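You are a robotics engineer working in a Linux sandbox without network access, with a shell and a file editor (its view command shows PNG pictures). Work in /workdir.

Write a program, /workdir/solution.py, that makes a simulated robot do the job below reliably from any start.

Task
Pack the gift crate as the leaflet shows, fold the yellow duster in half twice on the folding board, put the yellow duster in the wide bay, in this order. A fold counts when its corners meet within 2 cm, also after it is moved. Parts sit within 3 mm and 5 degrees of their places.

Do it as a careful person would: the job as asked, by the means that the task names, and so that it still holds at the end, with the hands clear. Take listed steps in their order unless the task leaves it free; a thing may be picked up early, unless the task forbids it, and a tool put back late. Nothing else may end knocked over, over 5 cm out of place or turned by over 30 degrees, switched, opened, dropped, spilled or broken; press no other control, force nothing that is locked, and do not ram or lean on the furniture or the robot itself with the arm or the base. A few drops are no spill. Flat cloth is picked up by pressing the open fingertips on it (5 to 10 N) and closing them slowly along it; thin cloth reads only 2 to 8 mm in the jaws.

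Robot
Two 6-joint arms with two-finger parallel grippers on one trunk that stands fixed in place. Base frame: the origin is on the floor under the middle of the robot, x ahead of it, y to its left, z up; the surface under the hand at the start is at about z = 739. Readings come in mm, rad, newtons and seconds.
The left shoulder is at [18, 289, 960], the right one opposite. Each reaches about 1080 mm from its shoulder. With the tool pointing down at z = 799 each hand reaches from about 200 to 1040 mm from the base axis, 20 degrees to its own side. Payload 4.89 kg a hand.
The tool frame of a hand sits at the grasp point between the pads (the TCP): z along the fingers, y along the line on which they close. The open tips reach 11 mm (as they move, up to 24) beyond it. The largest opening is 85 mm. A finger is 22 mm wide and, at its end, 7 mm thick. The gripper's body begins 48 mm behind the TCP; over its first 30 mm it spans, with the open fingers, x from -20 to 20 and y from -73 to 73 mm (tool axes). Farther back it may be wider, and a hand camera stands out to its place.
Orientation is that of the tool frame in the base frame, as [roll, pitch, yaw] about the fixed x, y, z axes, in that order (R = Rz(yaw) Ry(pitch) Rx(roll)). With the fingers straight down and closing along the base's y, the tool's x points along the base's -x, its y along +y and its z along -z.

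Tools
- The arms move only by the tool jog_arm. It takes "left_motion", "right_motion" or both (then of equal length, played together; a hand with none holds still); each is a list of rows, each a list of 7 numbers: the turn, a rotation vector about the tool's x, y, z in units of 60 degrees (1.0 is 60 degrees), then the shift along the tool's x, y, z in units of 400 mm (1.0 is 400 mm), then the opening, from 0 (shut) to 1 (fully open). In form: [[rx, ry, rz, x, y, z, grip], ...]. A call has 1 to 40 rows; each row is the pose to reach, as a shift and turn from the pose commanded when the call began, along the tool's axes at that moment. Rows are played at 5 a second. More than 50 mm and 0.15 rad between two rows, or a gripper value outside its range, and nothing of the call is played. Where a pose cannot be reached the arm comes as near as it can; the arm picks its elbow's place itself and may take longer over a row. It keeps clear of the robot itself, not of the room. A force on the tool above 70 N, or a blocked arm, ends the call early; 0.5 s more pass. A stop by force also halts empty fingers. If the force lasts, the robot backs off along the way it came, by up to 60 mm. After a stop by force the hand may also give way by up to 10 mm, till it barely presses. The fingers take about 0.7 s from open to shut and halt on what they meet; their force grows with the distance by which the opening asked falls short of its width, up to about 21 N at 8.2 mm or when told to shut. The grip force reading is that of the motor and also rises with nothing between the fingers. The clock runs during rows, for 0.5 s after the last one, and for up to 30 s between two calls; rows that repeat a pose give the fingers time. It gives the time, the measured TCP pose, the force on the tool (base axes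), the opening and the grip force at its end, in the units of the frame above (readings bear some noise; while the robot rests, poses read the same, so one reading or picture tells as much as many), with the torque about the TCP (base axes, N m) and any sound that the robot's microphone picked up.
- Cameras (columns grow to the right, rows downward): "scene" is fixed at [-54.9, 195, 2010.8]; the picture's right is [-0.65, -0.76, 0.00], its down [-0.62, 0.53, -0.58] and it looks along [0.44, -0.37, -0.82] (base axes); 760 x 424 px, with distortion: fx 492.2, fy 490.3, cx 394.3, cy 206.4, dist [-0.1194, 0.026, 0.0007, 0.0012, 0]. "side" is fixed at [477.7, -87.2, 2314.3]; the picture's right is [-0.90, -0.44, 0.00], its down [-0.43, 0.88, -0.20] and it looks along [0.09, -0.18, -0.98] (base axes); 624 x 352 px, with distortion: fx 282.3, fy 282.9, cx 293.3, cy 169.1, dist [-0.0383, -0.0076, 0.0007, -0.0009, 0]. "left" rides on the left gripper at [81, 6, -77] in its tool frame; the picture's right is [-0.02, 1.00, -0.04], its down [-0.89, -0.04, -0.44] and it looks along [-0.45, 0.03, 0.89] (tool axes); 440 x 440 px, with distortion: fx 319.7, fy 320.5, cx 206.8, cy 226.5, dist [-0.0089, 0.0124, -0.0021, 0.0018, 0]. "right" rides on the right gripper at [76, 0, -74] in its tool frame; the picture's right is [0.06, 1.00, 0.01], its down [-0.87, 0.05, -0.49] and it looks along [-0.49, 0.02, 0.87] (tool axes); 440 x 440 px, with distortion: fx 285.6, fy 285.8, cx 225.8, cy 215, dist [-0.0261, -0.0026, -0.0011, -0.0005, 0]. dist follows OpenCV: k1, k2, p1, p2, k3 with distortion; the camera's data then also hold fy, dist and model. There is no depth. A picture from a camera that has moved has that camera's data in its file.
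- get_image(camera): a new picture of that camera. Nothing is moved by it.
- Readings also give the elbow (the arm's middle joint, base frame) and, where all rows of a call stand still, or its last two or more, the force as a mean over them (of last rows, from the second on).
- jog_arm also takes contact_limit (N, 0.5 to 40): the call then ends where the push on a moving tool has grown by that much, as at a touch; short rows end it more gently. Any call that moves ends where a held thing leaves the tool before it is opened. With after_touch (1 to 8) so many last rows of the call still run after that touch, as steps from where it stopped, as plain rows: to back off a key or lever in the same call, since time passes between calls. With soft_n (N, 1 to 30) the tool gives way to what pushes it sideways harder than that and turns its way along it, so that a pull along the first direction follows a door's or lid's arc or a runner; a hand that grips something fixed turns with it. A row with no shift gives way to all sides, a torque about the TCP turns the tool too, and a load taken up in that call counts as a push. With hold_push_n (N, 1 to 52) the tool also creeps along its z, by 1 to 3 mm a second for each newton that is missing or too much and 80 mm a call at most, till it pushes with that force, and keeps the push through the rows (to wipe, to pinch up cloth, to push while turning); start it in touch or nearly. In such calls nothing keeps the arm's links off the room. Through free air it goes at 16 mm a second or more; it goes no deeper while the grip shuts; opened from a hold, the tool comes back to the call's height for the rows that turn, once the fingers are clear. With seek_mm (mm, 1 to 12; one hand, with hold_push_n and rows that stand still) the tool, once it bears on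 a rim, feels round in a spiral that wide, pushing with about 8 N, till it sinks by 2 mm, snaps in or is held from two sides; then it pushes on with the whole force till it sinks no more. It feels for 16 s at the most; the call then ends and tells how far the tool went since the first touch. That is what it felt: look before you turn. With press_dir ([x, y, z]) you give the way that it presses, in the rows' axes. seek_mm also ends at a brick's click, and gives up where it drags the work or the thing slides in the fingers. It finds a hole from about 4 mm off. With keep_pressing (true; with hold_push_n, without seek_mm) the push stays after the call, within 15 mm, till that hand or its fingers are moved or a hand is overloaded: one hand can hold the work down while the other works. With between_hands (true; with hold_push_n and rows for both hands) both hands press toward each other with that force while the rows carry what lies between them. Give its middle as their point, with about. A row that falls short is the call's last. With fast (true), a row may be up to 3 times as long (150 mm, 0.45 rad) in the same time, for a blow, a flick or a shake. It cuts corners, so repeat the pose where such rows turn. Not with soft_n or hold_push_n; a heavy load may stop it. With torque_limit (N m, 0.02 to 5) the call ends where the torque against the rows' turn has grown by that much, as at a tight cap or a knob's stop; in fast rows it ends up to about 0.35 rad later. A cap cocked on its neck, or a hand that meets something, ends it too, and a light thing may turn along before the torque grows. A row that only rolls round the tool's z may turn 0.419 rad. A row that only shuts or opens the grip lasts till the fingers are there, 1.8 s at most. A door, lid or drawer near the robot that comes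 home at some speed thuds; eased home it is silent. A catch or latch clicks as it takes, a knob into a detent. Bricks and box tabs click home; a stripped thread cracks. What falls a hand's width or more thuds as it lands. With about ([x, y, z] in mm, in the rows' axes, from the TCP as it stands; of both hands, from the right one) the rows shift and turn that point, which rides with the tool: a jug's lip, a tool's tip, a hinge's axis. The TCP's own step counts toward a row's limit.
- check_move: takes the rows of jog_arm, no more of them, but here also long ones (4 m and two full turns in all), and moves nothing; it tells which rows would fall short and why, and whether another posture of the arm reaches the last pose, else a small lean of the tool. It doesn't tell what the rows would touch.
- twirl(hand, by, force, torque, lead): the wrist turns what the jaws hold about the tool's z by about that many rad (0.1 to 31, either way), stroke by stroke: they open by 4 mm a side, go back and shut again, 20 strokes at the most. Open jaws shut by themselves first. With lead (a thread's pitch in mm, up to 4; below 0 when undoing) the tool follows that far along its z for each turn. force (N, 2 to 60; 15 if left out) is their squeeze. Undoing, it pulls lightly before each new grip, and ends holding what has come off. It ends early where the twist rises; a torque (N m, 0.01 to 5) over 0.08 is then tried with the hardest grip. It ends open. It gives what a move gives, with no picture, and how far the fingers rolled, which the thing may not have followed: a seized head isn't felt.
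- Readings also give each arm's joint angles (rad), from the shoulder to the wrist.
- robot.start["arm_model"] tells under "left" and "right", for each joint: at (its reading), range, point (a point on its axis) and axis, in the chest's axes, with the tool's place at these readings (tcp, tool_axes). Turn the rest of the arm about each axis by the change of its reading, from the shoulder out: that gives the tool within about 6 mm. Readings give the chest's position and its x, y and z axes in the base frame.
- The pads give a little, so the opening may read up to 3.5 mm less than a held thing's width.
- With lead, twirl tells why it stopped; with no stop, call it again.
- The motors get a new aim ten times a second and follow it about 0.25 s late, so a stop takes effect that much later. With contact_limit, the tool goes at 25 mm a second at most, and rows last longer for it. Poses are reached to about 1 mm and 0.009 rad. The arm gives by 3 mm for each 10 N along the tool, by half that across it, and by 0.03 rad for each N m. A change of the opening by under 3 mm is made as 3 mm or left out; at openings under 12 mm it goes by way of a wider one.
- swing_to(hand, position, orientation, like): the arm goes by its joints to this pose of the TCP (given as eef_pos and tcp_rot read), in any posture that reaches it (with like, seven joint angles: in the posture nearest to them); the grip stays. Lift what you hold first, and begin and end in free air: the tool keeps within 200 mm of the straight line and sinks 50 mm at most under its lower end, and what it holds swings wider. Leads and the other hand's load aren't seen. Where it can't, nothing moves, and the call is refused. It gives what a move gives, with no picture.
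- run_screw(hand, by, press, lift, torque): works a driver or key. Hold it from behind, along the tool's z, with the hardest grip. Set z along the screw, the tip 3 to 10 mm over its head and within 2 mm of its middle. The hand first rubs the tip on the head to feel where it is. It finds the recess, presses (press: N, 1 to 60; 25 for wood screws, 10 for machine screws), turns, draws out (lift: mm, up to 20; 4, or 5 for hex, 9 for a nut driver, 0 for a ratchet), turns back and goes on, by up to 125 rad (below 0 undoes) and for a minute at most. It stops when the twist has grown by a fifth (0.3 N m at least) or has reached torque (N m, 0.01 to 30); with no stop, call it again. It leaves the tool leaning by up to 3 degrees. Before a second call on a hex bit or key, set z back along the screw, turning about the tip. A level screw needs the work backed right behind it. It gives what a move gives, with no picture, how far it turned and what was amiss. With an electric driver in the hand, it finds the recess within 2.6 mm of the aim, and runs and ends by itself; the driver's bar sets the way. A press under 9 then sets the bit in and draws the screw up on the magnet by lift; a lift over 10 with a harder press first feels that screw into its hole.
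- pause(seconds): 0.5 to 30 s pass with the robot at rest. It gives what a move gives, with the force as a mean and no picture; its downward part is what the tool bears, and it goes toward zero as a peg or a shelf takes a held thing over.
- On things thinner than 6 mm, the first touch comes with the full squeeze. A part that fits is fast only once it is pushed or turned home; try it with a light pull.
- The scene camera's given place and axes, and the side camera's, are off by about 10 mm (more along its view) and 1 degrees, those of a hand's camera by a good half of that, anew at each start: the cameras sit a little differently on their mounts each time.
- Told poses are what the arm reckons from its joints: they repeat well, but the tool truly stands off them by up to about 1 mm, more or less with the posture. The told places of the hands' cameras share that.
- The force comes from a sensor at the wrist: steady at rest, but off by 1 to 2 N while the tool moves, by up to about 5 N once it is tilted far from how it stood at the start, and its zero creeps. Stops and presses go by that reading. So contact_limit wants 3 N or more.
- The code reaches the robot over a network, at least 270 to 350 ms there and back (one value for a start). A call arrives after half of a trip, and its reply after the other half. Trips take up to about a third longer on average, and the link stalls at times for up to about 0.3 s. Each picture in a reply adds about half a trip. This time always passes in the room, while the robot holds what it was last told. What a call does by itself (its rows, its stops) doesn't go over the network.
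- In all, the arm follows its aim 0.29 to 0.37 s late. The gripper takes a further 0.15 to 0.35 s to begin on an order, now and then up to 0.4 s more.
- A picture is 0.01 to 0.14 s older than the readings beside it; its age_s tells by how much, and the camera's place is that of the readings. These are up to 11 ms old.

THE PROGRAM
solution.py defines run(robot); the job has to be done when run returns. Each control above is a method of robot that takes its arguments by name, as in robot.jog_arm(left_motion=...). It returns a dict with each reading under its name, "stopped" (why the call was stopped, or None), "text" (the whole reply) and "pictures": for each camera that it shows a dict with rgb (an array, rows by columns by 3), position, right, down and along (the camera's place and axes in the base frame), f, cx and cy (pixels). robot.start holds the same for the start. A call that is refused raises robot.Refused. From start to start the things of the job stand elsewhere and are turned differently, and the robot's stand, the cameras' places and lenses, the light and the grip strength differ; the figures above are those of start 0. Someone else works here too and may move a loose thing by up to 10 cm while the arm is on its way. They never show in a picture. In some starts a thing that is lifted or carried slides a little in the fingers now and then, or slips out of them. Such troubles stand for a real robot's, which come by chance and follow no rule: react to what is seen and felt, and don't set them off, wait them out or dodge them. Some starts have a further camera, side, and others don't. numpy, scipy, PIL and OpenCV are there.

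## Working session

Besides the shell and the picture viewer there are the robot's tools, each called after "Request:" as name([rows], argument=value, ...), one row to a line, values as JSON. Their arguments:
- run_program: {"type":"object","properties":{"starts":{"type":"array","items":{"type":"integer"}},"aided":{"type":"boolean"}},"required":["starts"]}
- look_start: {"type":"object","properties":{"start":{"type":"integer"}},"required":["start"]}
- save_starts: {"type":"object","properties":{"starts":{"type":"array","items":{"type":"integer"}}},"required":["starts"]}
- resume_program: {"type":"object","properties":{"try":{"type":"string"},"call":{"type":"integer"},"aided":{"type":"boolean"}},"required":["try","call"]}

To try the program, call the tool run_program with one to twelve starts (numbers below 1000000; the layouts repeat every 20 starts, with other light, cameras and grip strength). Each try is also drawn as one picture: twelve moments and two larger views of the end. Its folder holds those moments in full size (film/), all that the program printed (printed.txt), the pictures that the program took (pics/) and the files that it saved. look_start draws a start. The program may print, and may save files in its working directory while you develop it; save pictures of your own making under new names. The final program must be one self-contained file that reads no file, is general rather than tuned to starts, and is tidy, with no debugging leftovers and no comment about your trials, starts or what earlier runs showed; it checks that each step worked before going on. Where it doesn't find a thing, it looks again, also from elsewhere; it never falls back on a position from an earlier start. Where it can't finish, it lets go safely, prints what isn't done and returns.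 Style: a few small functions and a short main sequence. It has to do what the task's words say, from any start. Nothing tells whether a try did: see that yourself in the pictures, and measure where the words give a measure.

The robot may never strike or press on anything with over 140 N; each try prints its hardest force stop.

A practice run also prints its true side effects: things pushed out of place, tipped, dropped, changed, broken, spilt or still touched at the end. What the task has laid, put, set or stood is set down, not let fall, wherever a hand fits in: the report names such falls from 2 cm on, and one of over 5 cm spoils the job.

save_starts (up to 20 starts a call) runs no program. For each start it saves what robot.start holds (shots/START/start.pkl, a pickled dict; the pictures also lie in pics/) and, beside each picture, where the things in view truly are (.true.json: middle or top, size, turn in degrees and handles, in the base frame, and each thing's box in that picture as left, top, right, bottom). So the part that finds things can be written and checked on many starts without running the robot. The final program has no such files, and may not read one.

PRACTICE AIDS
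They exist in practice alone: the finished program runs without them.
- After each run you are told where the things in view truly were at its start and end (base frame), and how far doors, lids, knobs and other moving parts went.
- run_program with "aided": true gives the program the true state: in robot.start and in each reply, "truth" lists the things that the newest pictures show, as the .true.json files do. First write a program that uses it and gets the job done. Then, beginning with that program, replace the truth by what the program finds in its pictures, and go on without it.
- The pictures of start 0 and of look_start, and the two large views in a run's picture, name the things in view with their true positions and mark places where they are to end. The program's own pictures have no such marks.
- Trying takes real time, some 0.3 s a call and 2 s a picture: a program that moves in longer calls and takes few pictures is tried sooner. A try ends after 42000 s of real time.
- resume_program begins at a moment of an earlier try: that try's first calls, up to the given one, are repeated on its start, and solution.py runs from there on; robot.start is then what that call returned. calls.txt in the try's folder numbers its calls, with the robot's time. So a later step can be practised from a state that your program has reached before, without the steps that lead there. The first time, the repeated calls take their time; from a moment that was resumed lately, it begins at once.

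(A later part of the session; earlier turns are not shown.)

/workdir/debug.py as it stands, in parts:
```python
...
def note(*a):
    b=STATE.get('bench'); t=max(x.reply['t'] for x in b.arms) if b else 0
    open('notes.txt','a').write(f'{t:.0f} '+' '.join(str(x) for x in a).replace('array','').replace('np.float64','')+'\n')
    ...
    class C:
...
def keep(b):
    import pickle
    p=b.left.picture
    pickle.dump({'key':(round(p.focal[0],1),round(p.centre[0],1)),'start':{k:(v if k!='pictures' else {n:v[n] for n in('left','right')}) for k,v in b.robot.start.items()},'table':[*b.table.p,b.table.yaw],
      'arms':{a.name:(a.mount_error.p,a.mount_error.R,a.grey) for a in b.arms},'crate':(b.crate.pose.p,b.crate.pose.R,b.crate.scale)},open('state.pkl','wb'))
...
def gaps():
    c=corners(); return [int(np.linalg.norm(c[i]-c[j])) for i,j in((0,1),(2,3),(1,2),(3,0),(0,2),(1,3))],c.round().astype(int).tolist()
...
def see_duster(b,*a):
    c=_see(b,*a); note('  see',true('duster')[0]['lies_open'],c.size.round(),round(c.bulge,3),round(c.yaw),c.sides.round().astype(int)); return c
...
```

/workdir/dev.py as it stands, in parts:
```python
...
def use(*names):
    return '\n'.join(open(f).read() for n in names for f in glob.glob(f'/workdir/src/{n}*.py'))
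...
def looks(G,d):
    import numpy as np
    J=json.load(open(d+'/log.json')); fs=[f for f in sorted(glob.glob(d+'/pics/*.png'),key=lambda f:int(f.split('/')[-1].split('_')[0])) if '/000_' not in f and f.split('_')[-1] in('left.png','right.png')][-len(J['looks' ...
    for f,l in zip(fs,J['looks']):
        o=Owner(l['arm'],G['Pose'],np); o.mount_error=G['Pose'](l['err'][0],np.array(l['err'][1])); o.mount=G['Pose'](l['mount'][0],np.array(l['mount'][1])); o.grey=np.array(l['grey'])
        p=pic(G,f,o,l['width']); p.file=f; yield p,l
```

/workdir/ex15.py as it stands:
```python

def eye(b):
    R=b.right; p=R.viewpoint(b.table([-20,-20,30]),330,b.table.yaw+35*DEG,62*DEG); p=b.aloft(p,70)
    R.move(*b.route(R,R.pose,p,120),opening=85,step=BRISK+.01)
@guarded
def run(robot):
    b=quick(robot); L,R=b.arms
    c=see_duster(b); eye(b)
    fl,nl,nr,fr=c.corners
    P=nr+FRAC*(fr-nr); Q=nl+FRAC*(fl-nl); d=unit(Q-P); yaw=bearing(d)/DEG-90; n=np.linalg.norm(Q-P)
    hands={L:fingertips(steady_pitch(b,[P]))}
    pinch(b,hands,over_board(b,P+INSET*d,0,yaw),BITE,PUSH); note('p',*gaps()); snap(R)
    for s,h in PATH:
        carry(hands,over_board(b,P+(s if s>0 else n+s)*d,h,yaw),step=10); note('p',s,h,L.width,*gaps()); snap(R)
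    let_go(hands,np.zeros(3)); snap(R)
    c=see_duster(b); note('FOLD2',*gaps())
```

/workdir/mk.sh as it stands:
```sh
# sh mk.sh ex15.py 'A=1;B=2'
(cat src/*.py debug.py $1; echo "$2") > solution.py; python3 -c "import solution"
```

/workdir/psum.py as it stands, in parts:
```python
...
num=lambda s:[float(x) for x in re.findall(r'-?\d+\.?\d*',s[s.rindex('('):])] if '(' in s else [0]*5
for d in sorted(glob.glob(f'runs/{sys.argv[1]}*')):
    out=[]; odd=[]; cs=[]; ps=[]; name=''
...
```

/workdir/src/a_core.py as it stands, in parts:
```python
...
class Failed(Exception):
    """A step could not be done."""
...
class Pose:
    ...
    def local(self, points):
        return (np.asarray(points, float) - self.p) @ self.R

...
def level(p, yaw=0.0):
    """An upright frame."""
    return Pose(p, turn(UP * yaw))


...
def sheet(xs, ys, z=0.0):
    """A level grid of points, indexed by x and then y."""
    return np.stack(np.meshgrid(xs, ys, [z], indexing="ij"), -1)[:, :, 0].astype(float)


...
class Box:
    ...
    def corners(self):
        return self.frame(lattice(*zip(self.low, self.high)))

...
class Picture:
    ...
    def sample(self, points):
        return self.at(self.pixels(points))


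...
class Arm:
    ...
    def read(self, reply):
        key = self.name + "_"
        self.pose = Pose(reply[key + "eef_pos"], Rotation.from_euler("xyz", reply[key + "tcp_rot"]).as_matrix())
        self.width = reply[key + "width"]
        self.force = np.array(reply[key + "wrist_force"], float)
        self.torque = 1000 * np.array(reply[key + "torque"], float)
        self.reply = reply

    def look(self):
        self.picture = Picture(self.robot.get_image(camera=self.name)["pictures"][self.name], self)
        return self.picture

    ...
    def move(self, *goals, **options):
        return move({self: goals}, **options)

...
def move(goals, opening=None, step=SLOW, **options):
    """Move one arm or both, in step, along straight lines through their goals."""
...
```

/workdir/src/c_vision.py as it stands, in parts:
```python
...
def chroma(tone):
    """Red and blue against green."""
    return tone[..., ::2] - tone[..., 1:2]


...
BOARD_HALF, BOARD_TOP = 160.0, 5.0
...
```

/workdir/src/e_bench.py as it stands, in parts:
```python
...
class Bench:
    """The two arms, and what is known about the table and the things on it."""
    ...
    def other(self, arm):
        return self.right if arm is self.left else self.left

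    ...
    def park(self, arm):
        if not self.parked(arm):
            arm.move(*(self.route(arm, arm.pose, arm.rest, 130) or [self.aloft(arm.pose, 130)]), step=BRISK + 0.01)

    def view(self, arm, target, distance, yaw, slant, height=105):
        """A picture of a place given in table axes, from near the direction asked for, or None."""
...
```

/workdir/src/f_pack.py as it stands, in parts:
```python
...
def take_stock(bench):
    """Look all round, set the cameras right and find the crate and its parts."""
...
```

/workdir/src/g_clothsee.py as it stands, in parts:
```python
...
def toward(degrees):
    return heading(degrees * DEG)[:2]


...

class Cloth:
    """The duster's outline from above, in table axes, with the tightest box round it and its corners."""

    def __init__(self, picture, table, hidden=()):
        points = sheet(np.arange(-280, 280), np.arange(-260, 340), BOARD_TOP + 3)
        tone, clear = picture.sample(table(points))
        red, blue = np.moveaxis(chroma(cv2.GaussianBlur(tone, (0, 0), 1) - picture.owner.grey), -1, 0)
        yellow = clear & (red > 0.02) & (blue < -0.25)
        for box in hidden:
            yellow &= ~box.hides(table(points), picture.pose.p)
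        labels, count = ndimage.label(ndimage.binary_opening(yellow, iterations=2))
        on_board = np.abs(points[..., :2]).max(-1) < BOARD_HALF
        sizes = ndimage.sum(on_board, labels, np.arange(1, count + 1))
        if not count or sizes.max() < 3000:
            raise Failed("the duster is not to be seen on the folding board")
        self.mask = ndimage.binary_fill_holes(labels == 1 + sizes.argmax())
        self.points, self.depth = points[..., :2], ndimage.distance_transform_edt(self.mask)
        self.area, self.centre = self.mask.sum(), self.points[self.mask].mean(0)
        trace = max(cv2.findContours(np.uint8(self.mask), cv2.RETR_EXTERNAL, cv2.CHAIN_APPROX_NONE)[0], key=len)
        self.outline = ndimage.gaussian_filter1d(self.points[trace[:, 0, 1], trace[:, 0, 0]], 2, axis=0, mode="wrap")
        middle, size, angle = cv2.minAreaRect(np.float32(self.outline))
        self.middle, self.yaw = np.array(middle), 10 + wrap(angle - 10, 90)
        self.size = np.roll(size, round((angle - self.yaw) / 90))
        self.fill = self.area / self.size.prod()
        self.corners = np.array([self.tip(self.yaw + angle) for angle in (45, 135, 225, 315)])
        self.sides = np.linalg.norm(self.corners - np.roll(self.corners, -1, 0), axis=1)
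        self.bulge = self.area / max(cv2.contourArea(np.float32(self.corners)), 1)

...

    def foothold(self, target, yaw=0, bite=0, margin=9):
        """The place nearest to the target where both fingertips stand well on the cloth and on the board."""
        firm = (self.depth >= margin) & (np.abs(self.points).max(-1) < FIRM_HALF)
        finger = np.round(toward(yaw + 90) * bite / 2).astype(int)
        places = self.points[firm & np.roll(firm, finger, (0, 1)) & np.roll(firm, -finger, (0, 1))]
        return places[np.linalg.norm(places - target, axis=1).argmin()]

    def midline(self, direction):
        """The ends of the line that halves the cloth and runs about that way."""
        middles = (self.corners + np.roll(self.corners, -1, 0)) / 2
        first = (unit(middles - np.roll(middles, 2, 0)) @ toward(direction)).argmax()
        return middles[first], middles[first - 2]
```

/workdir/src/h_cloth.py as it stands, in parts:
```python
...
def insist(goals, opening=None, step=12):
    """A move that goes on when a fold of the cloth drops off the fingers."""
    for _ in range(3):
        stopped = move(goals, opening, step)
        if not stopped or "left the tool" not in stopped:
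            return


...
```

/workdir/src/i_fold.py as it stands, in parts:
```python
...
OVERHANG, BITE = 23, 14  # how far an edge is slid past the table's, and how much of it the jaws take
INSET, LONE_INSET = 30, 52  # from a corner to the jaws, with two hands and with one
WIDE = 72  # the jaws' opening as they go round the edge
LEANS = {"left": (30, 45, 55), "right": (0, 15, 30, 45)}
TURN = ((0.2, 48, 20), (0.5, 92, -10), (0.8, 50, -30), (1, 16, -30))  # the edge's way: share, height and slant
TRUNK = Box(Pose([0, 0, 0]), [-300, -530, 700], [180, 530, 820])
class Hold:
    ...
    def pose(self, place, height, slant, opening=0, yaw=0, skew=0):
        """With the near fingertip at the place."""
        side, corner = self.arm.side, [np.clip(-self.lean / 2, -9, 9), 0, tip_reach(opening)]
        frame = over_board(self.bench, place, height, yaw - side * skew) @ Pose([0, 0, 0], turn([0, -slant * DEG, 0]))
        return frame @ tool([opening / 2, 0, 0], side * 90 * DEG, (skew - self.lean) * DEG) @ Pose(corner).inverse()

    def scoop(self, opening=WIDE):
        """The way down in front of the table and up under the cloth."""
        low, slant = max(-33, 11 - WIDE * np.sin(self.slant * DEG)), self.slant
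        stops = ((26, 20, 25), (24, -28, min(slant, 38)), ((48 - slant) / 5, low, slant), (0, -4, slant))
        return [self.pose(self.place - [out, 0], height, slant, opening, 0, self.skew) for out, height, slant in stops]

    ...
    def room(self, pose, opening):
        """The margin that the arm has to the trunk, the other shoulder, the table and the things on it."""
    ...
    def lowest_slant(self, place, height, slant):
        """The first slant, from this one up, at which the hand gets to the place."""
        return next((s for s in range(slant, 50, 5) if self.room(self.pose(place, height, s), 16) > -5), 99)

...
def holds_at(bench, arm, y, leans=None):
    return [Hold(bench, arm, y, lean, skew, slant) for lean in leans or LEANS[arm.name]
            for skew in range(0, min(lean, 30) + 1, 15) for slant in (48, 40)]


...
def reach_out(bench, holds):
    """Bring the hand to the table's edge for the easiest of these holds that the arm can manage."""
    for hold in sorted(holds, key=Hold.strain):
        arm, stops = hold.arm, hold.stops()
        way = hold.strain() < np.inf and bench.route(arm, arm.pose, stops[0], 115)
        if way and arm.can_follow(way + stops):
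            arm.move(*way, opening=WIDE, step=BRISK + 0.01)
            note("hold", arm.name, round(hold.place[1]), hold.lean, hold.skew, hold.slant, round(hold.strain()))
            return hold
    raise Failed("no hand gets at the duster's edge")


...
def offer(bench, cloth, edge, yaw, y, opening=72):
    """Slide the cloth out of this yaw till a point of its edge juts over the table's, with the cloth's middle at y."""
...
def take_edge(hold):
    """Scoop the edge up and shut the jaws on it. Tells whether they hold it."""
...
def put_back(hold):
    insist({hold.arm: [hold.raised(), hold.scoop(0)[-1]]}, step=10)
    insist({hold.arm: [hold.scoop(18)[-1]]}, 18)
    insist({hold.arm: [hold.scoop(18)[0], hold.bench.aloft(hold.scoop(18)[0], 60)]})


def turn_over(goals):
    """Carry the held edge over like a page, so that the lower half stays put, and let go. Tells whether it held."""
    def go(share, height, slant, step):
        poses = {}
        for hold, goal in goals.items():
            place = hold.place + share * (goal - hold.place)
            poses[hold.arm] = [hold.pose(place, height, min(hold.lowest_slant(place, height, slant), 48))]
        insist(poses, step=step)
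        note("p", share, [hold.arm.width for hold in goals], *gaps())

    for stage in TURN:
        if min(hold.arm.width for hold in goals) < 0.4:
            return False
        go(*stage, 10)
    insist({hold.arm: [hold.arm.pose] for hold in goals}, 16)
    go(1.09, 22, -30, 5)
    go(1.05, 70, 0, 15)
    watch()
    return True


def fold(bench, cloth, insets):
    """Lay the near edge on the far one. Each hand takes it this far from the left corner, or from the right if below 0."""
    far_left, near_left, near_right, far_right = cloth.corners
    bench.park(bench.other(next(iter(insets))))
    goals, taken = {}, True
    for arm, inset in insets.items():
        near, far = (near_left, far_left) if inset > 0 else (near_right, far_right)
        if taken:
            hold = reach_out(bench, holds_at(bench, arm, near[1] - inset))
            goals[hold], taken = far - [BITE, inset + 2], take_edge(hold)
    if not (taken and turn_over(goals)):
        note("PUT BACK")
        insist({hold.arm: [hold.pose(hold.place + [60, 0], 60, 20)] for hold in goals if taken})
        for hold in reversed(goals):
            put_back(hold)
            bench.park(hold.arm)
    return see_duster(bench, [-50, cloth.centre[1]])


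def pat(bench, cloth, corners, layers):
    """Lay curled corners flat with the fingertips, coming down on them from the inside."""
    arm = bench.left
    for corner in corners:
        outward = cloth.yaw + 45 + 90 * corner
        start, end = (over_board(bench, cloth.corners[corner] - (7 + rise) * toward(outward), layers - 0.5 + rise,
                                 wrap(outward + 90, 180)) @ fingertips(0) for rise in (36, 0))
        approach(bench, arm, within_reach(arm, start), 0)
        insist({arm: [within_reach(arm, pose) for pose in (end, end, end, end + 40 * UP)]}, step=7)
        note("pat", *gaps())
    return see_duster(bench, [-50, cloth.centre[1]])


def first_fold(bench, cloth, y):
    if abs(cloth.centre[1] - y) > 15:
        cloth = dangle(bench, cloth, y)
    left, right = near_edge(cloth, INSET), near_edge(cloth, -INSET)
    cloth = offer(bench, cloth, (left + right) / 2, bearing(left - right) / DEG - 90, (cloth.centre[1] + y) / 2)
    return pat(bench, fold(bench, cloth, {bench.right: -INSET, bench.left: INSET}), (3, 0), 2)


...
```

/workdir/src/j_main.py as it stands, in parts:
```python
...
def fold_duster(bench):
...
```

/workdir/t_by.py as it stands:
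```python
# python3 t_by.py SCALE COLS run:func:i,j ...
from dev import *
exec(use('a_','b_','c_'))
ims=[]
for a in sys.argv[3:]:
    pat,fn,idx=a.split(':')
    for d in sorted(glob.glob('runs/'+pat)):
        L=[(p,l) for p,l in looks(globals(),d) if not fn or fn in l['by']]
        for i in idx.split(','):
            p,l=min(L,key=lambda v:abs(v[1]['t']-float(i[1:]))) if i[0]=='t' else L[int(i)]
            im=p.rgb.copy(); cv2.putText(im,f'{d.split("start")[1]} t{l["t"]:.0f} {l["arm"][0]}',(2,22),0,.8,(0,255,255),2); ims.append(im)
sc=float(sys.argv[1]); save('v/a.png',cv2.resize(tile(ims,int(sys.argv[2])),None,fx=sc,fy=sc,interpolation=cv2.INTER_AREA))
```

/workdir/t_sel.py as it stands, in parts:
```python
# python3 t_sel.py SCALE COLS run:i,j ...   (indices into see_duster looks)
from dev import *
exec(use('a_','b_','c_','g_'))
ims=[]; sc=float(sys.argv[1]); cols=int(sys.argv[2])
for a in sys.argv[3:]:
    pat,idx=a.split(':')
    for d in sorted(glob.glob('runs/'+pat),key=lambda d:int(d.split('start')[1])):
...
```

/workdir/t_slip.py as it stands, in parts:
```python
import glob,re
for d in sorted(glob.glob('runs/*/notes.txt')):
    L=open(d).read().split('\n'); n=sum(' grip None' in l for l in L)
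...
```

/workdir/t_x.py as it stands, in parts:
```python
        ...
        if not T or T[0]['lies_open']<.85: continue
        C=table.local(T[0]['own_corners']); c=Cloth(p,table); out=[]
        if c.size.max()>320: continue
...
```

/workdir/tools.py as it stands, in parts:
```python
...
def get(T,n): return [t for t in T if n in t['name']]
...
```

```bash
cd /workdir
cat > t_f1.py <<'E'
# evolution of the true corners through a fold: python3 t_f1.py 066 0|1 [starts]
from dev import *
import re,json
exec(use('a_','b_','c_','g_'))
k=int(sys.argv[2])
for d in sorted(glob.glob(f'runs/{sys.argv[1]}*'),key=lambda d:int(d.split('start')[1])):
    s=d.split('start')[1]
    if sys.argv[3:] and s not in sys.argv[3:]: continue
    L=[(p,l) for p,l in looks(globals(),d) if 'see_duster' in l['by']]
    I=[i for i,(p,l) in enumerate(L) if 'offer' in l['by']]
    if len(I)<=k: continue
    print('==',s)
    for i in (I[k]-1,I[k]):
        p,l=L[i]; table=level(l['table'][:3],l['table'][3]); C=table.local(get(l['truth'],'duster')[0]['own_corners']); c=Cloth(p,table)
        print(' see',C.round().astype(int).tolist(),'vis',c.corners[::-1].round().astype(int).tolist())
    t0=l['t']; n=0
    for line in open(d+'/notes.txt'):
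        w=line.split()
        if w[0].isdigit() and int(w[0])>t0 and (w[1] in('took',) or w[1]=='p' and w[2] in('0.5','1','1.05') or w[1].startswith('FOLD')):
            print(' ',w[1],w[2] if w[1]=='p' else '',line[line.index('[['):].strip())
            if w[1].startswith('FOLD'): break
E
python3 t_f1.py 066 0 9 12 15 16 17 19 | sed 's/, /,/g'
```

```text
== 9
 see [[85,-89,5],[-171,-77,2],[-161,176,2],[95,163,6]] vis [[84,-88],[-172,-78],[-163,177],[97,165]]
 see [[43,-79,5],[-213,-92,-2],[-220,164,-11],[33,166,6]] vis [[41,-79],[-213,-93],[-221,157],[34,169]]
  took  [[43,-81,5],[-212,-91,19],[-221,165,-11],[33,166,6]]
  took  [[40,-80,5],[-211,-91,19],[-214,162,31],[28,170,6]]
  p 0.5 [[40,-80,5],[-92,-84,106],[-93,168,114],[29,171,6]]
  p 1 [[40,-80,5],[30,-78,30],[32,173,36],[35,173,6]]
  p 1.05 [[40,-80,5],[40,-80,7],[41,175,5],[35,173,4]]
  FOLD1  [[40,-81,5],[41,-82,6],[41,176,5],[34,174,4]]
== 12
 see [[95,-109,6],[-162,-112,8],[-181,139,5],[80,153,10]] vis [[93,-108],[-163,-115],[-184,137],[81,153]]
 see [[42,-116,6],[-212,-103,1],[-209,156,6],[50,140,9]] vis [[40,-114],[-212,-104],[-210,154],[51,134]]
  took  [[42,-116,6],[-208,-98,20],[-209,156,6],[50,140,10]]
  took  [[39,-115,6],[-207,-99,20],[-200,156,16],[49,141,9]]
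  p 0.5 [[45,-117,6],[-87,-106,102],[-80,144,98],[47,141,9]]
  p 1 [[48,-120,6],[32,-111,24],[46,132,22],[47,140,10]]
  p 1.05 [[49,-120,6],[36,-115,8],[46,137,8],[47,141,7]]
  FOLD1  [[51,-121,6],[37,-116,8],[46,138,8],[47,142,7]]
== 15
 see [[91,-94,6],[-162,-90,6],[-173,159,2],[82,166,7]] vis [[90,-94],[-163,-91],[-177,157],[84,168]]
 see [[33,-96,6],[-215,-86,-7],[-218,164,-10],[33,159,7]] vis [[32,-96],[-214,-87],[-220,156],[36,161]]
  took  [[34,-97,6],[-212,-88,27],[-220,163,-10],[33,159,7]]
  took  [[30,-93,6],[-211,-89,27],[-210,164,30],[28,163,7]]
  p 0.5 [[30,-93,6],[-96,-93,110],[-90,166,114],[28,163,7]]
  p 1 [[30,-93,6],[22,-99,33],[30,166,34],[29,163,7]]
  p 1.05 [[31,-93,6],[36,-94,11],[46,161,6],[27,164,7]]
  FOLD1  [[32,-94,6],[37,-93,9],[48,162,6],[28,164,7]]
== 16
 see [[94,-70,5],[-168,-85,3],[-182,168,6],[79,181,4]] vis [[93,-71],[-170,-86],[-183,168],[81,184]]
 see [[40,-73,5],[-217,-80,-10],[-227,175,-5],[33,180,5]] vis [[39,-73],[-216,-81],[-227,172],[34,183]]
  took  [[28,-81,5],[-212,-75,34],[-229,173,-16],[29,175,5]]
  took  [[25,-70,5],[-212,-74,34],[-223,158,14],[10,184,3]]
  p 0.5 [[23,-70,5],[-89,-72,116],[-108,170,100],[16,185,4]]
  p 1 [[24,-70,5],[36,-69,39],[8,171,32],[19,185,4]]
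  p 1.05 [[24,-70,5],[50,-70,6],[51,181,10],[19,185,0]]
  FOLD1  [[24,-70,5],[50,-70,6],[56,182,6],[19,185,0]]
== 17
 see [[87,-106,6],[-169,-103,2],[-180,151,1],[82,151,6]] vis [[86,-104],[-169,-104],[-182,152],[83,154]]
 see [[30,-113,6],[-217,-99,-13],[-220,155,-8],[39,139,6]] vis [[30,-110],[-211,-103],[-221,152],[42,142]]
  took  [[30,-114,6],[-213,-100,29],[-221,155,-7],[39,139,6]]
  took  [[28,-108,6],[-213,-99,29],[-209,156,27],[31,148,6]]
  p 0.5 [[31,-108,6],[-94,-103,111],[-89,150,111],[30,147,6]]
  p 1 [[33,-107,6],[26,-109,33],[35,145,35],[31,149,7]]
  p 1.05 [[33,-107,6],[28,-110,15],[45,144,11],[30,149,7]]
  FOLD1  [[35,-109,6],[28,-112,12],[45,144,10],[30,150,7]]
== 19
 see [[93,-109,6],[-166,-104,6],[-173,150,5],[88,152,7]] vis [[94,-108],[-166,-105],[-174,152],[92,155]]
 see [[31,-116,6],[-222,-100,-10],[-219,157,-5],[40,142,7]] vis [[32,-114],[-216,-103],[-219,154],[44,145]]
  took  [[25,-123,6],[-213,-99,33],[-221,156,-6],[37,137,7]]
  took  [[22,-121,6],[-213,-99,33],[-214,157,29],[36,136,7]]
  p 0.5 [[24,-122,6],[-91,-106,120],[-88,151,111],[36,136,7]]
  p 1 [[25,-124,6],[29,-112,41],[38,146,33],[38,136,7]]
  p 1.05 [[25,-124,6],[43,-113,6],[48,145,7],[37,136,6]]
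  FOLD1  [[25,-124,6],[43,-113,6],[48,145,7],[37,136,6]]
```

```bash
cd /workdir && python3 t_f1.py 066 2 10 14 17 | sed 's/, /,/g'; python3 t_f1.py 066 1 14 17 18 19 | sed 's/, /,/g'; grep -h -B1 'ROUND' runs/066*/notes.txt | grep -A1 'see 0.9[6-9]\|see 1' | grep -v '^--' | cut -c1-75 | paste - - | cut -c1-120 | head -14; python3 t_sel.py 0.7 4 '066_start14:-5,-4,-2,-1' '066_start17:-5,-4,-2,-1'
```

```text
== 10
 see [[40,-56,12],[42,-39,5],[35,-54,13],[46,-51,14]] vis [[45,-51],[-84,-54],[-81,79],[52,77]]
 see [[-108,-129,13],[-105,-112,5],[-112,-128,13],[-102,-124,14]] vis [[-104,-126],[-223,-124],[-225,4],[-102,0]]
  took  [[-110,-128,13],[-108,-111,5],[-126,-128,19],[-105,-123,14]]
== 14
 see [[35,2,10],[43,9,8],[43,13,7],[45,18,7]] vis [[34,2],[-86,9],[-85,140],[39,143]]
 see [[-106,-128,10],[-98,-121,8],[-97,-116,7],[-95,-111,6]] vis [[-98,-119],[-218,-124],[-226,6],[-106,13]]
  took  [[-130,-141,6],[-106,-121,8],[-105,-116,7],[-103,-111,6]]
== 17
 see [[32,-60,17],[41,-49,6],[32,-48,6],[33,-39,6]] vis [[33,-61],[-92,-53],[-87,79],[53,62]]
 see [[-106,-133,16],[-97,-120,6],[-105,-120,6],[-104,-111,6]] vis [[-108,-134],[-227,-124],[-222,6],[-92,-13]]
  took  [[-123,-135,19],[-113,-121,9],[-112,-122,6],[-112,-113,6]]
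== 14
 see [[-151,14,6],[-153,21,7],[108,-10,7],[110,-5,7]] vis [[111,-9],[-150,17],[-145,141],[120,117]]
 see [[-219,19,-2],[-222,26,-1],[37,13,7],[39,18,7]] vis [[38,14],[-222,28],[-223,145],[39,143]]
  took  [[-225,21,17],[-219,28,24],[33,14,7],[36,18,7]]
  p 0.5 [[-89,12,104],[-87,19,109],[33,14,7],[36,18,7]]
  p 1 [[31,3,23],[35,11,28],[42,13,7],[44,18,7]]
  p 1.05 [[34,3,10],[42,10,8],[42,13,7],[44,19,7]]
  FOLD2  [[35,2,10],[43,9,8],[43,13,7],[45,18,7]]
== 17
 see [[-135,-55,6],[-138,-48,12],[119,-38,9],[125,-21,8]] vis [[123,-40],[-134,-54],[-151,70],[122,91]]
 see [[-218,-56,-9],[-223,-44,-1],[33,-52,9],[41,-37,8]] vis [[34,-54],[-209,-53],[-228,68],[40,76]]
  took  [[-219,-54,26],[-208,-44,32],[24,-55,10],[33,-39,8]]
  p 0.5 [[-102,-55,113],[-89,-47,115],[25,-55,11],[33,-39,8]]
  p 1 [[23,-58,37],[32,-49,34],[33,-48,6],[34,-39,6]]
  p 1.05 [[32,-60,17],[40,-49,6],[32,-48,6],[33,-39,6]]
  FOLD2  [[32,-60,17],[41,-49,6],[32,-48,6],[33,-39,6]]
== 18
 see [[-142,-99,5],[-143,-91,12],[118,-86,6],[119,-75,5]] vis [[121,-86],[-139,-97],[-153,28],[119,40]]
 see [[-221,-93,-11],[-227,-85,1],[35,-98,6],[36,-87,5]] vis [[36,-97],[-223,-82],[-226,31],[39,30]]
  took  [[-226,-90,19],[-207,-88,27],[27,-97,6],[30,-88,5]]
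  p 0.5 [[-106,-99,112],[-81,-95,108],[28,-98,6],[30,-87,5]]
  p 1 [[21,-110,37],[33,-106,29],[32,-97,6],[30,-87,5]]
  p 1.05 [[33,-112,16],[37,-109,5],[31,-97,6],[30,-87,5]]
  FOLD2  [[34,-113,13],[37,-109,5],[31,-97,6],[30,-87,5]]
== 19
 see [[-149,-40,6],[-134,-54,8],[124,-33,7],[115,-25,6]] vis [[128,-33],[-134,-53],[-156,76],[117,97]]
 see [[-225,-46,-8],[-213,-62,3],[45,-55,7],[36,-47,6]] vis [[47,-55],[-213,-59],[-227,67],[43,75]]
  took  [[-221,-45,25],[-212,-63,16],[38,-53,7],[30,-46,6]]
  p 0.5 [[-93,-45,112],[-82,-63,99],[41,-48,7],[30,-46,6]]
  p 1 [[31,-42,39],[39,-61,19],[46,-45,7],[32,-46,6]]
  p 1.05 [[49,-48,10],[43,-62,6],[46,-45,6],[32,-47,6]]
  FOLD2  [[49,-48,10],[43,-62,6],[46,-45,6],[32,-47,6]]
932   see 0.96 [278. 268.] 1.068 -2 [260 257 247 265]	932 ROUND [254, 260, 256, 255, 370, 355] [[-179, -111, 0], [-162, 
998   see 0.96 [269. 276.] 1.078 12 [252 249 261 258]	998 ROUND [255, 259, 255, 254, 369, 354] [[-178, 108, 0], [74, 148
797   see 0.96 [276. 265.] 1.043 3 [265 252 256 261]	797 ROUND [257, 261, 252, 262, 371, 358] [[95, -109, 6], [-162, -11
742   see 0.97 [275. 264.] 1.043 -4 [265 256 262 250]	742 ROUND [262, 261, 255, 249, 363, 363] [[81, -115, 6], [-181, -1
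896   see 0.98 [277. 267.] 1.05 -1 [264 252 259 262]	896 ROUND [258, 258, 251, 261, 368, 360] [[84, -121, 6], [-174, -10
766   see 0.96 [273. 264.] 1.043 2 [266 254 262 252]	766 ROUND [262, 262, 254, 249, 365, 362] [[92, -85, 5], [-170, -95,
771   see 0.98 [273. 270.] 1.058 2 [265 256 255 257]	771 ROUND [255, 261, 255, 256, 370, 356] [[87, -106, 6], [-169, -10
740   see 0.99 [275. 269.] 1.047 1 [265 257 259 263]	740 ROUND [259, 261, 254, 261, 371, 360] [[93, -109, 6], [-166, -10
763   see 0.96 [275. 269.] 1.053 -1 [264 257 257 261]	763 ROUND [254, 257, 253, 259, 367, 356] [[92, -98, 5], [-162, -86
812   see 0.96 [271. 264.] 1.056 -2 [260 255 256 253]	812 ROUND [257, 256, 253, 252, 361, 359] [[85, -89, 5], [-171, -77
```

View /workdir/v/a.png

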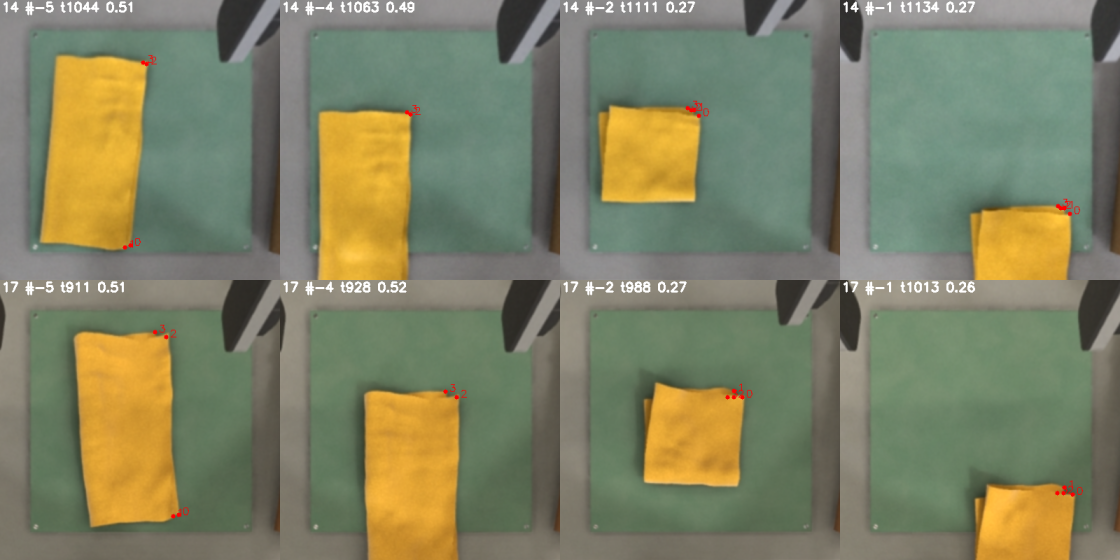

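```bash
cd /workdir && cat > t_f2.py <<'E'
from dev import *
exec(use('a_','b_','c_','g_'))
def ext(c,place,d):
    on=np.abs((c.outline-place)@toward(d+90))<5
    return (c.outline[on]@toward(d)).max()
for d in sorted(glob.glob(f'runs/{sys.argv[1]}*'),key=lambda d:int(d.split('start')[1])):
    L=[(p,l) for p,l in looks(globals(),d) if 'see_duster' in l['by']]
    I=[i for i,(p,l) in enumerate(L) if 'offer' in l['by']]
    p,l=L[I[0]-1]; table=level(l['table'][:3],l['table'][3]); c=Cloth(p,table); T=get(l['truth'],'duster')[0]
    out=[d[-7:],round(np.sqrt(c.area),1)]
    for k in range(min(2,len(I))):
        p,l=L[I[k]]; c=Cloth(p,table); C=table.local(get(l['truth'],'duster')[0]['own_corners'])
        near,far=C[C[:,0]<-100],C[C[:,0]>-100]
        for s in ((1,-1),(-1,))[k]:
            n=near[(s*near[:,1]).argmax()]; f=far[(s*far[:,1]).argmax()]; v=c.corners[0 if s>0 else 3]
            out+=['|',round(ext(c,[-195,0],90*s)-s*n[1]),round(ext(c,v-[15,0],90*s)-s*f[1]),round(ext(c,v-[0,15*s],0)-(f[0] if k==0 else far[:,0].mean()))]
    print(*out)
E
python3 t_f2.py 066; python3 t_by.py 0.55 4 '066_start16:take_edge:0,1,2,3' '066_start14:take_edge:0,1,2,3'
```

```text
_start2 264.3 | -1 4 3 | 11 3 7
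_start9 262.8 | 0 3 6 | 5 3 2 | -1 2 1
start10 264.5 | 4 10 4 | 0 2 2 | -2 4 2
start12 263.6 | -1 2 2 | 7 -1 3 | 2 -1 0
start13 264.0 | -2 4 3 | 6 1 4 | 0 1 0
start14 265.5 | 0 6 5 | 6 0 5 | 1 -1 3
start15 262.4 | 1 4 6 | 9 2 5 | 0 2 0
start16 264.5 | 2 4 4 | 7 5 3 | -2 6 -1
start17 265.6 | -1 6 5 | 8 2 9 | -2 3 4
start18 263.1 | 2 1 6 | 3 4 3 | -1 -1 1
start19 267.0 | 0 5 7 | 8 0 7 | -1 1 7
start63 266.5 | 3 8 6 | 8 1 7
```

View /workdir/v/a.png

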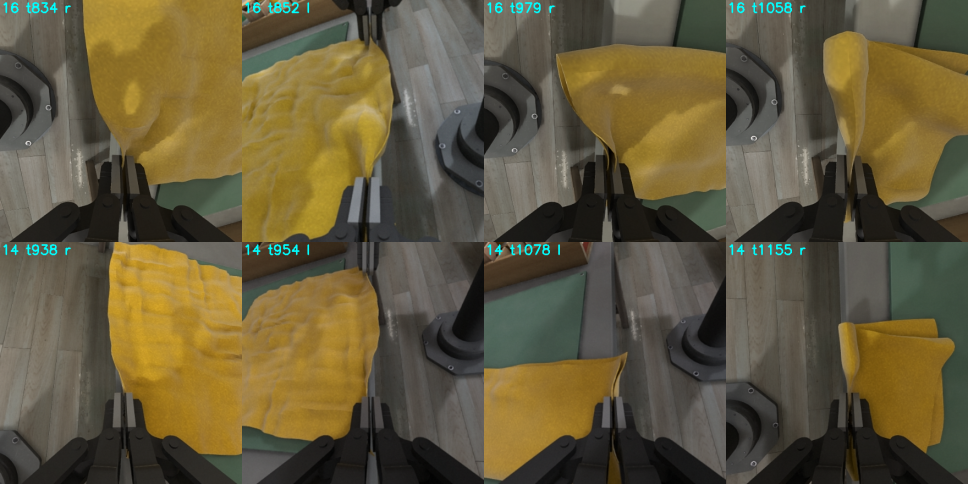

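```bash
cd /workdir && cp src/i_fold.py old8_fold.py && python3 - <<'E'
import re
p='src/g_clothsee.py'; s=open(p).read()
s=s.replace('''class Cloth:
''','''def yellowness(picture, points):
    """At a grid of points: 1 where the picture shows the duster's colour, -1 where another, 0 where it has no view."""
    tone, clear = picture.sample(points)
    red, blue = np.moveaxis(chroma(cv2.GaussianBlur(tone, (0, 0), 1) - picture.owner.grey), -1, 0)
    return np.where((red > 0.02) & (blue < -0.25), 1, -1) * clear


class Cloth:
''')
s=s.replace('''        tone, clear = picture.sample(table(points))
        red, blue = np.moveaxis(chroma(cv2.GaussianBlur(tone, (0, 0), 1) - picture.owner.grey), -1, 0)
        yellow = clear & (red > 0.02) & (blue < -0.25)
''','''        yellow = yellowness(picture, table(points)) > 0
''')
s=s.replace('''    def foothold(self''','''    def extent(self, place, direction):
        """How far the outline lies out that way, on the line through the place."""
        aside = np.abs((self.outline - place) @ toward(direction + 90))
        return (self.outline[aside < aside.min() + 5] @ toward(direction)).max()

    def drift(self, picture, table, corner):
        """How far a new picture shows the cloth round one of its corners to have shifted, up to 30 mm each way."""
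        i, j = np.round(corner - self.points[0, 0]).astype(int)
        before = np.float32(np.pad(self.mask, 80)[i + 55:i + 105, j:j + 160]) - 0.5
        now = yellowness(picture, table(sheet(np.arange(-55, 55), np.arange(-110, 110), BOARD_TOP + 3) + [*corner, 0]))
        shifts = sheet(np.arange(-30, 31), np.arange(-30, 31))[..., :2]
        match = cv2.matchTemplate(np.float32(now), before, cv2.TM_CCORR) - 4 * np.abs(shifts).sum(-1)
        return shifts.reshape(-1, 2)[match.argmax()]

    def foothold(self''')
open(p,'w').write(s)

p='src/i_fold.py'; s=open(p).read()
a=s.index('def turn_over'); b=s.index('def pat(')
s=s[:a]+'''def swing(bench, goals, stages, step=10):
    """Take the held edge through stages of its share of the way, height and slant. Tells whether it is still held."""
    for share, height, slant in stages:
        poses = {}
        for hold, goal in goals.items():
            place = hold.place + share * (goal - hold.place)
            poses[hold.arm] = [hold.pose(place, height, min(hold.lowest_slant(place, height, slant), 48))]
        insist(poses, step=step)
        note("p", share, [hold.arm.width for hold in goals], *gaps())
        if min(hold.arm.width for hold in goals) < 0.4:
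            return False
    return True


def landing(bench, cloth, hold, side, picture=None):
    """Where the jaws must come down for the corners on the left (side 1) or the right (-1) to meet."""
    corner = cloth.corners[0 if side > 0 else 3]
    far = np.array([cloth.extent(corner - [0, 15 * side], 0), side * cloth.extent(corner - [15, 0], 90 * side)])
    if picture:
        far += cloth.drift(picture, bench.table, corner)
        note("drift", side, cloth.drift(picture, bench.table, corner), far)
    bite = np.clip(bench.duster + 3 - (far[0] - hold.place[0]), 6, 40)
    return far - [bite, side * cloth.extent([bench.front + 10, 0], 90 * side) - hold.place[1]]


def turn_over(bench, cloth, sides):
    """Carry the held edge over like a page, so that the lower half stays put, and let go. Tells whether it held."""
    if not swing(bench, {hold: landing(bench, cloth, hold, side) for hold, side in sides.items()}, RISE):
        return False
    goals = {hold: landing(bench, cloth, hold, side, hold.arm.look()) for hold, side in sides.items()}
    if not swing(bench, goals, FALL):
        return False
    insist({hold.arm: [hold.arm.pose] for hold in goals}, 16)
    return swing(bench, goals, ((1.09, 22, -30), (1.05, 70, 0)), step=7)


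def fold(bench, cloth, insets):
    """Lay the near edge on the far one. Each hand takes it this far from the left corner, or from the right if below 0."""
    bench.park(bench.other(next(iter(insets))))
    sides, taken = {}, True
    for arm, inset in insets.items():
        if taken:
            side = np.sign(inset)
            hold = reach_out(bench, holds_at(bench, arm, side * cloth.extent([bench.front + 10, 0], 90 * side) - inset))
            sides[hold], taken = side, take_edge(hold)
    if not (taken and turn_over(bench, cloth, sides)):
        note("PUT BACK")
        insist({hold.arm: [hold.pose(hold.place + [60, 0], 60, 20)] for hold in sides if taken})
        for hold in reversed(sides):
            put_back(hold)
            bench.park(hold.arm)
    return see_duster(bench, [-50, cloth.centre[1]])


'''+s[b:]
s=s.replace('''TURN = ((0.2, 48, 20), (0.5, 92, -10), (0.8, 50, -30), (1, 16, -30))  # the edge's way: share, height and slant''','''RISE, FALL = ((0.2, 48, 20), (0.5, 92, 20)), ((0.58, 84, -15), (0.8, 50, -30), (1, 16, -30))''')
s=s.replace("INSET, LONE_INSET = 30, 52","INSET, LONE_INSET = 34, 54")
s=s.replace('''            return hold
    raise Failed("no hand gets''','''            return hold
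        note("refused", arm.name, round(hold.place[1]), hold.lean, hold.skew, hold.slant, round(min(hold.room(p, WIDE) for p in stops)), way and len(way), way and STATE.get('cm'))
    raise Failed("no hand gets''')
s=s.replace('''def first_fold(bench, cloth, y):
''','''def first_fold(bench, cloth, y):
    bench.duster = np.sqrt(cloth.area)
''')
open(p,'w').write(s)
s=open('debug.py').read()
s+='''def _cf(self,poses):
    rows=self.rows(poses,[self.opening]*len(poses)); t=self.robot.check_move(**{self.name+"_motion":rows[-40:]})["text"]; STATE['cm']=t[:260].replace('\\n',' '); return "fall short" not in t
Arm.can_follow=_cf
'''
open('debug.py','w').write(s)
E
cat > ex28.py <<'E'

def rel(t):
    c=corners(); note(t,(c-STATE['c']).round().astype(int).tolist()); STATE['c']=c
@guarded
def run(robot):
    global OVERHANG
    b=Bench(robot); take_stock(b); keep(b)
    cloth=fold_duster(b)
    V=[('base',23,0,0,-10),('short',15,0,0,-10),('lift',23,5,12,-10),('left',23,0,0,18)]
    k=int(b.left.picture.focal[0]*10)%4; V=V[k:]+V[:k]
    for name,OVERHANG,fwd,up,dy in V:
        STATE['c']=corners()
        cloth=offer(b,cloth,cloth.midline(180)[0],cloth.yaw,-70-dy,36); rel('V offer'); b.park(b.left)
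        h=reach_out(b,holds_at(b,b.right,cloth.middle[1]+dy,leans=(0,15,25))); a=h.arm
        a.move(*h.scoop()[1:],step=12); sh=b.table.R@[fwd,0,up]
        a.move(h.scoop()[-1]+sh,step=4); a.look()
        for w in (54,36,18,0):
            insist({a:[h.scoop(w)[-1]+sh]},w,step=5)
            if w<20: a.look()
        rel(f'V {name} {a.width} shut')
        insist({a:[h.pose(h.place+[12,0],50,32)]},step=8); rel(f'V {name} up')
        insist({a:[h.pose(h.place+[60,0],12,45)]},step=8); insist({a:[a.pose]},20); insist({a:[h.pose(h.place+[25,0],22,45,20),h.pose(h.place+[25,0],80,20,20)]})
        cloth=see_duster(b,[-80,-50]); rel('V back')
E
sh mk.sh ex28.py ''
```

```text
(no output)
```

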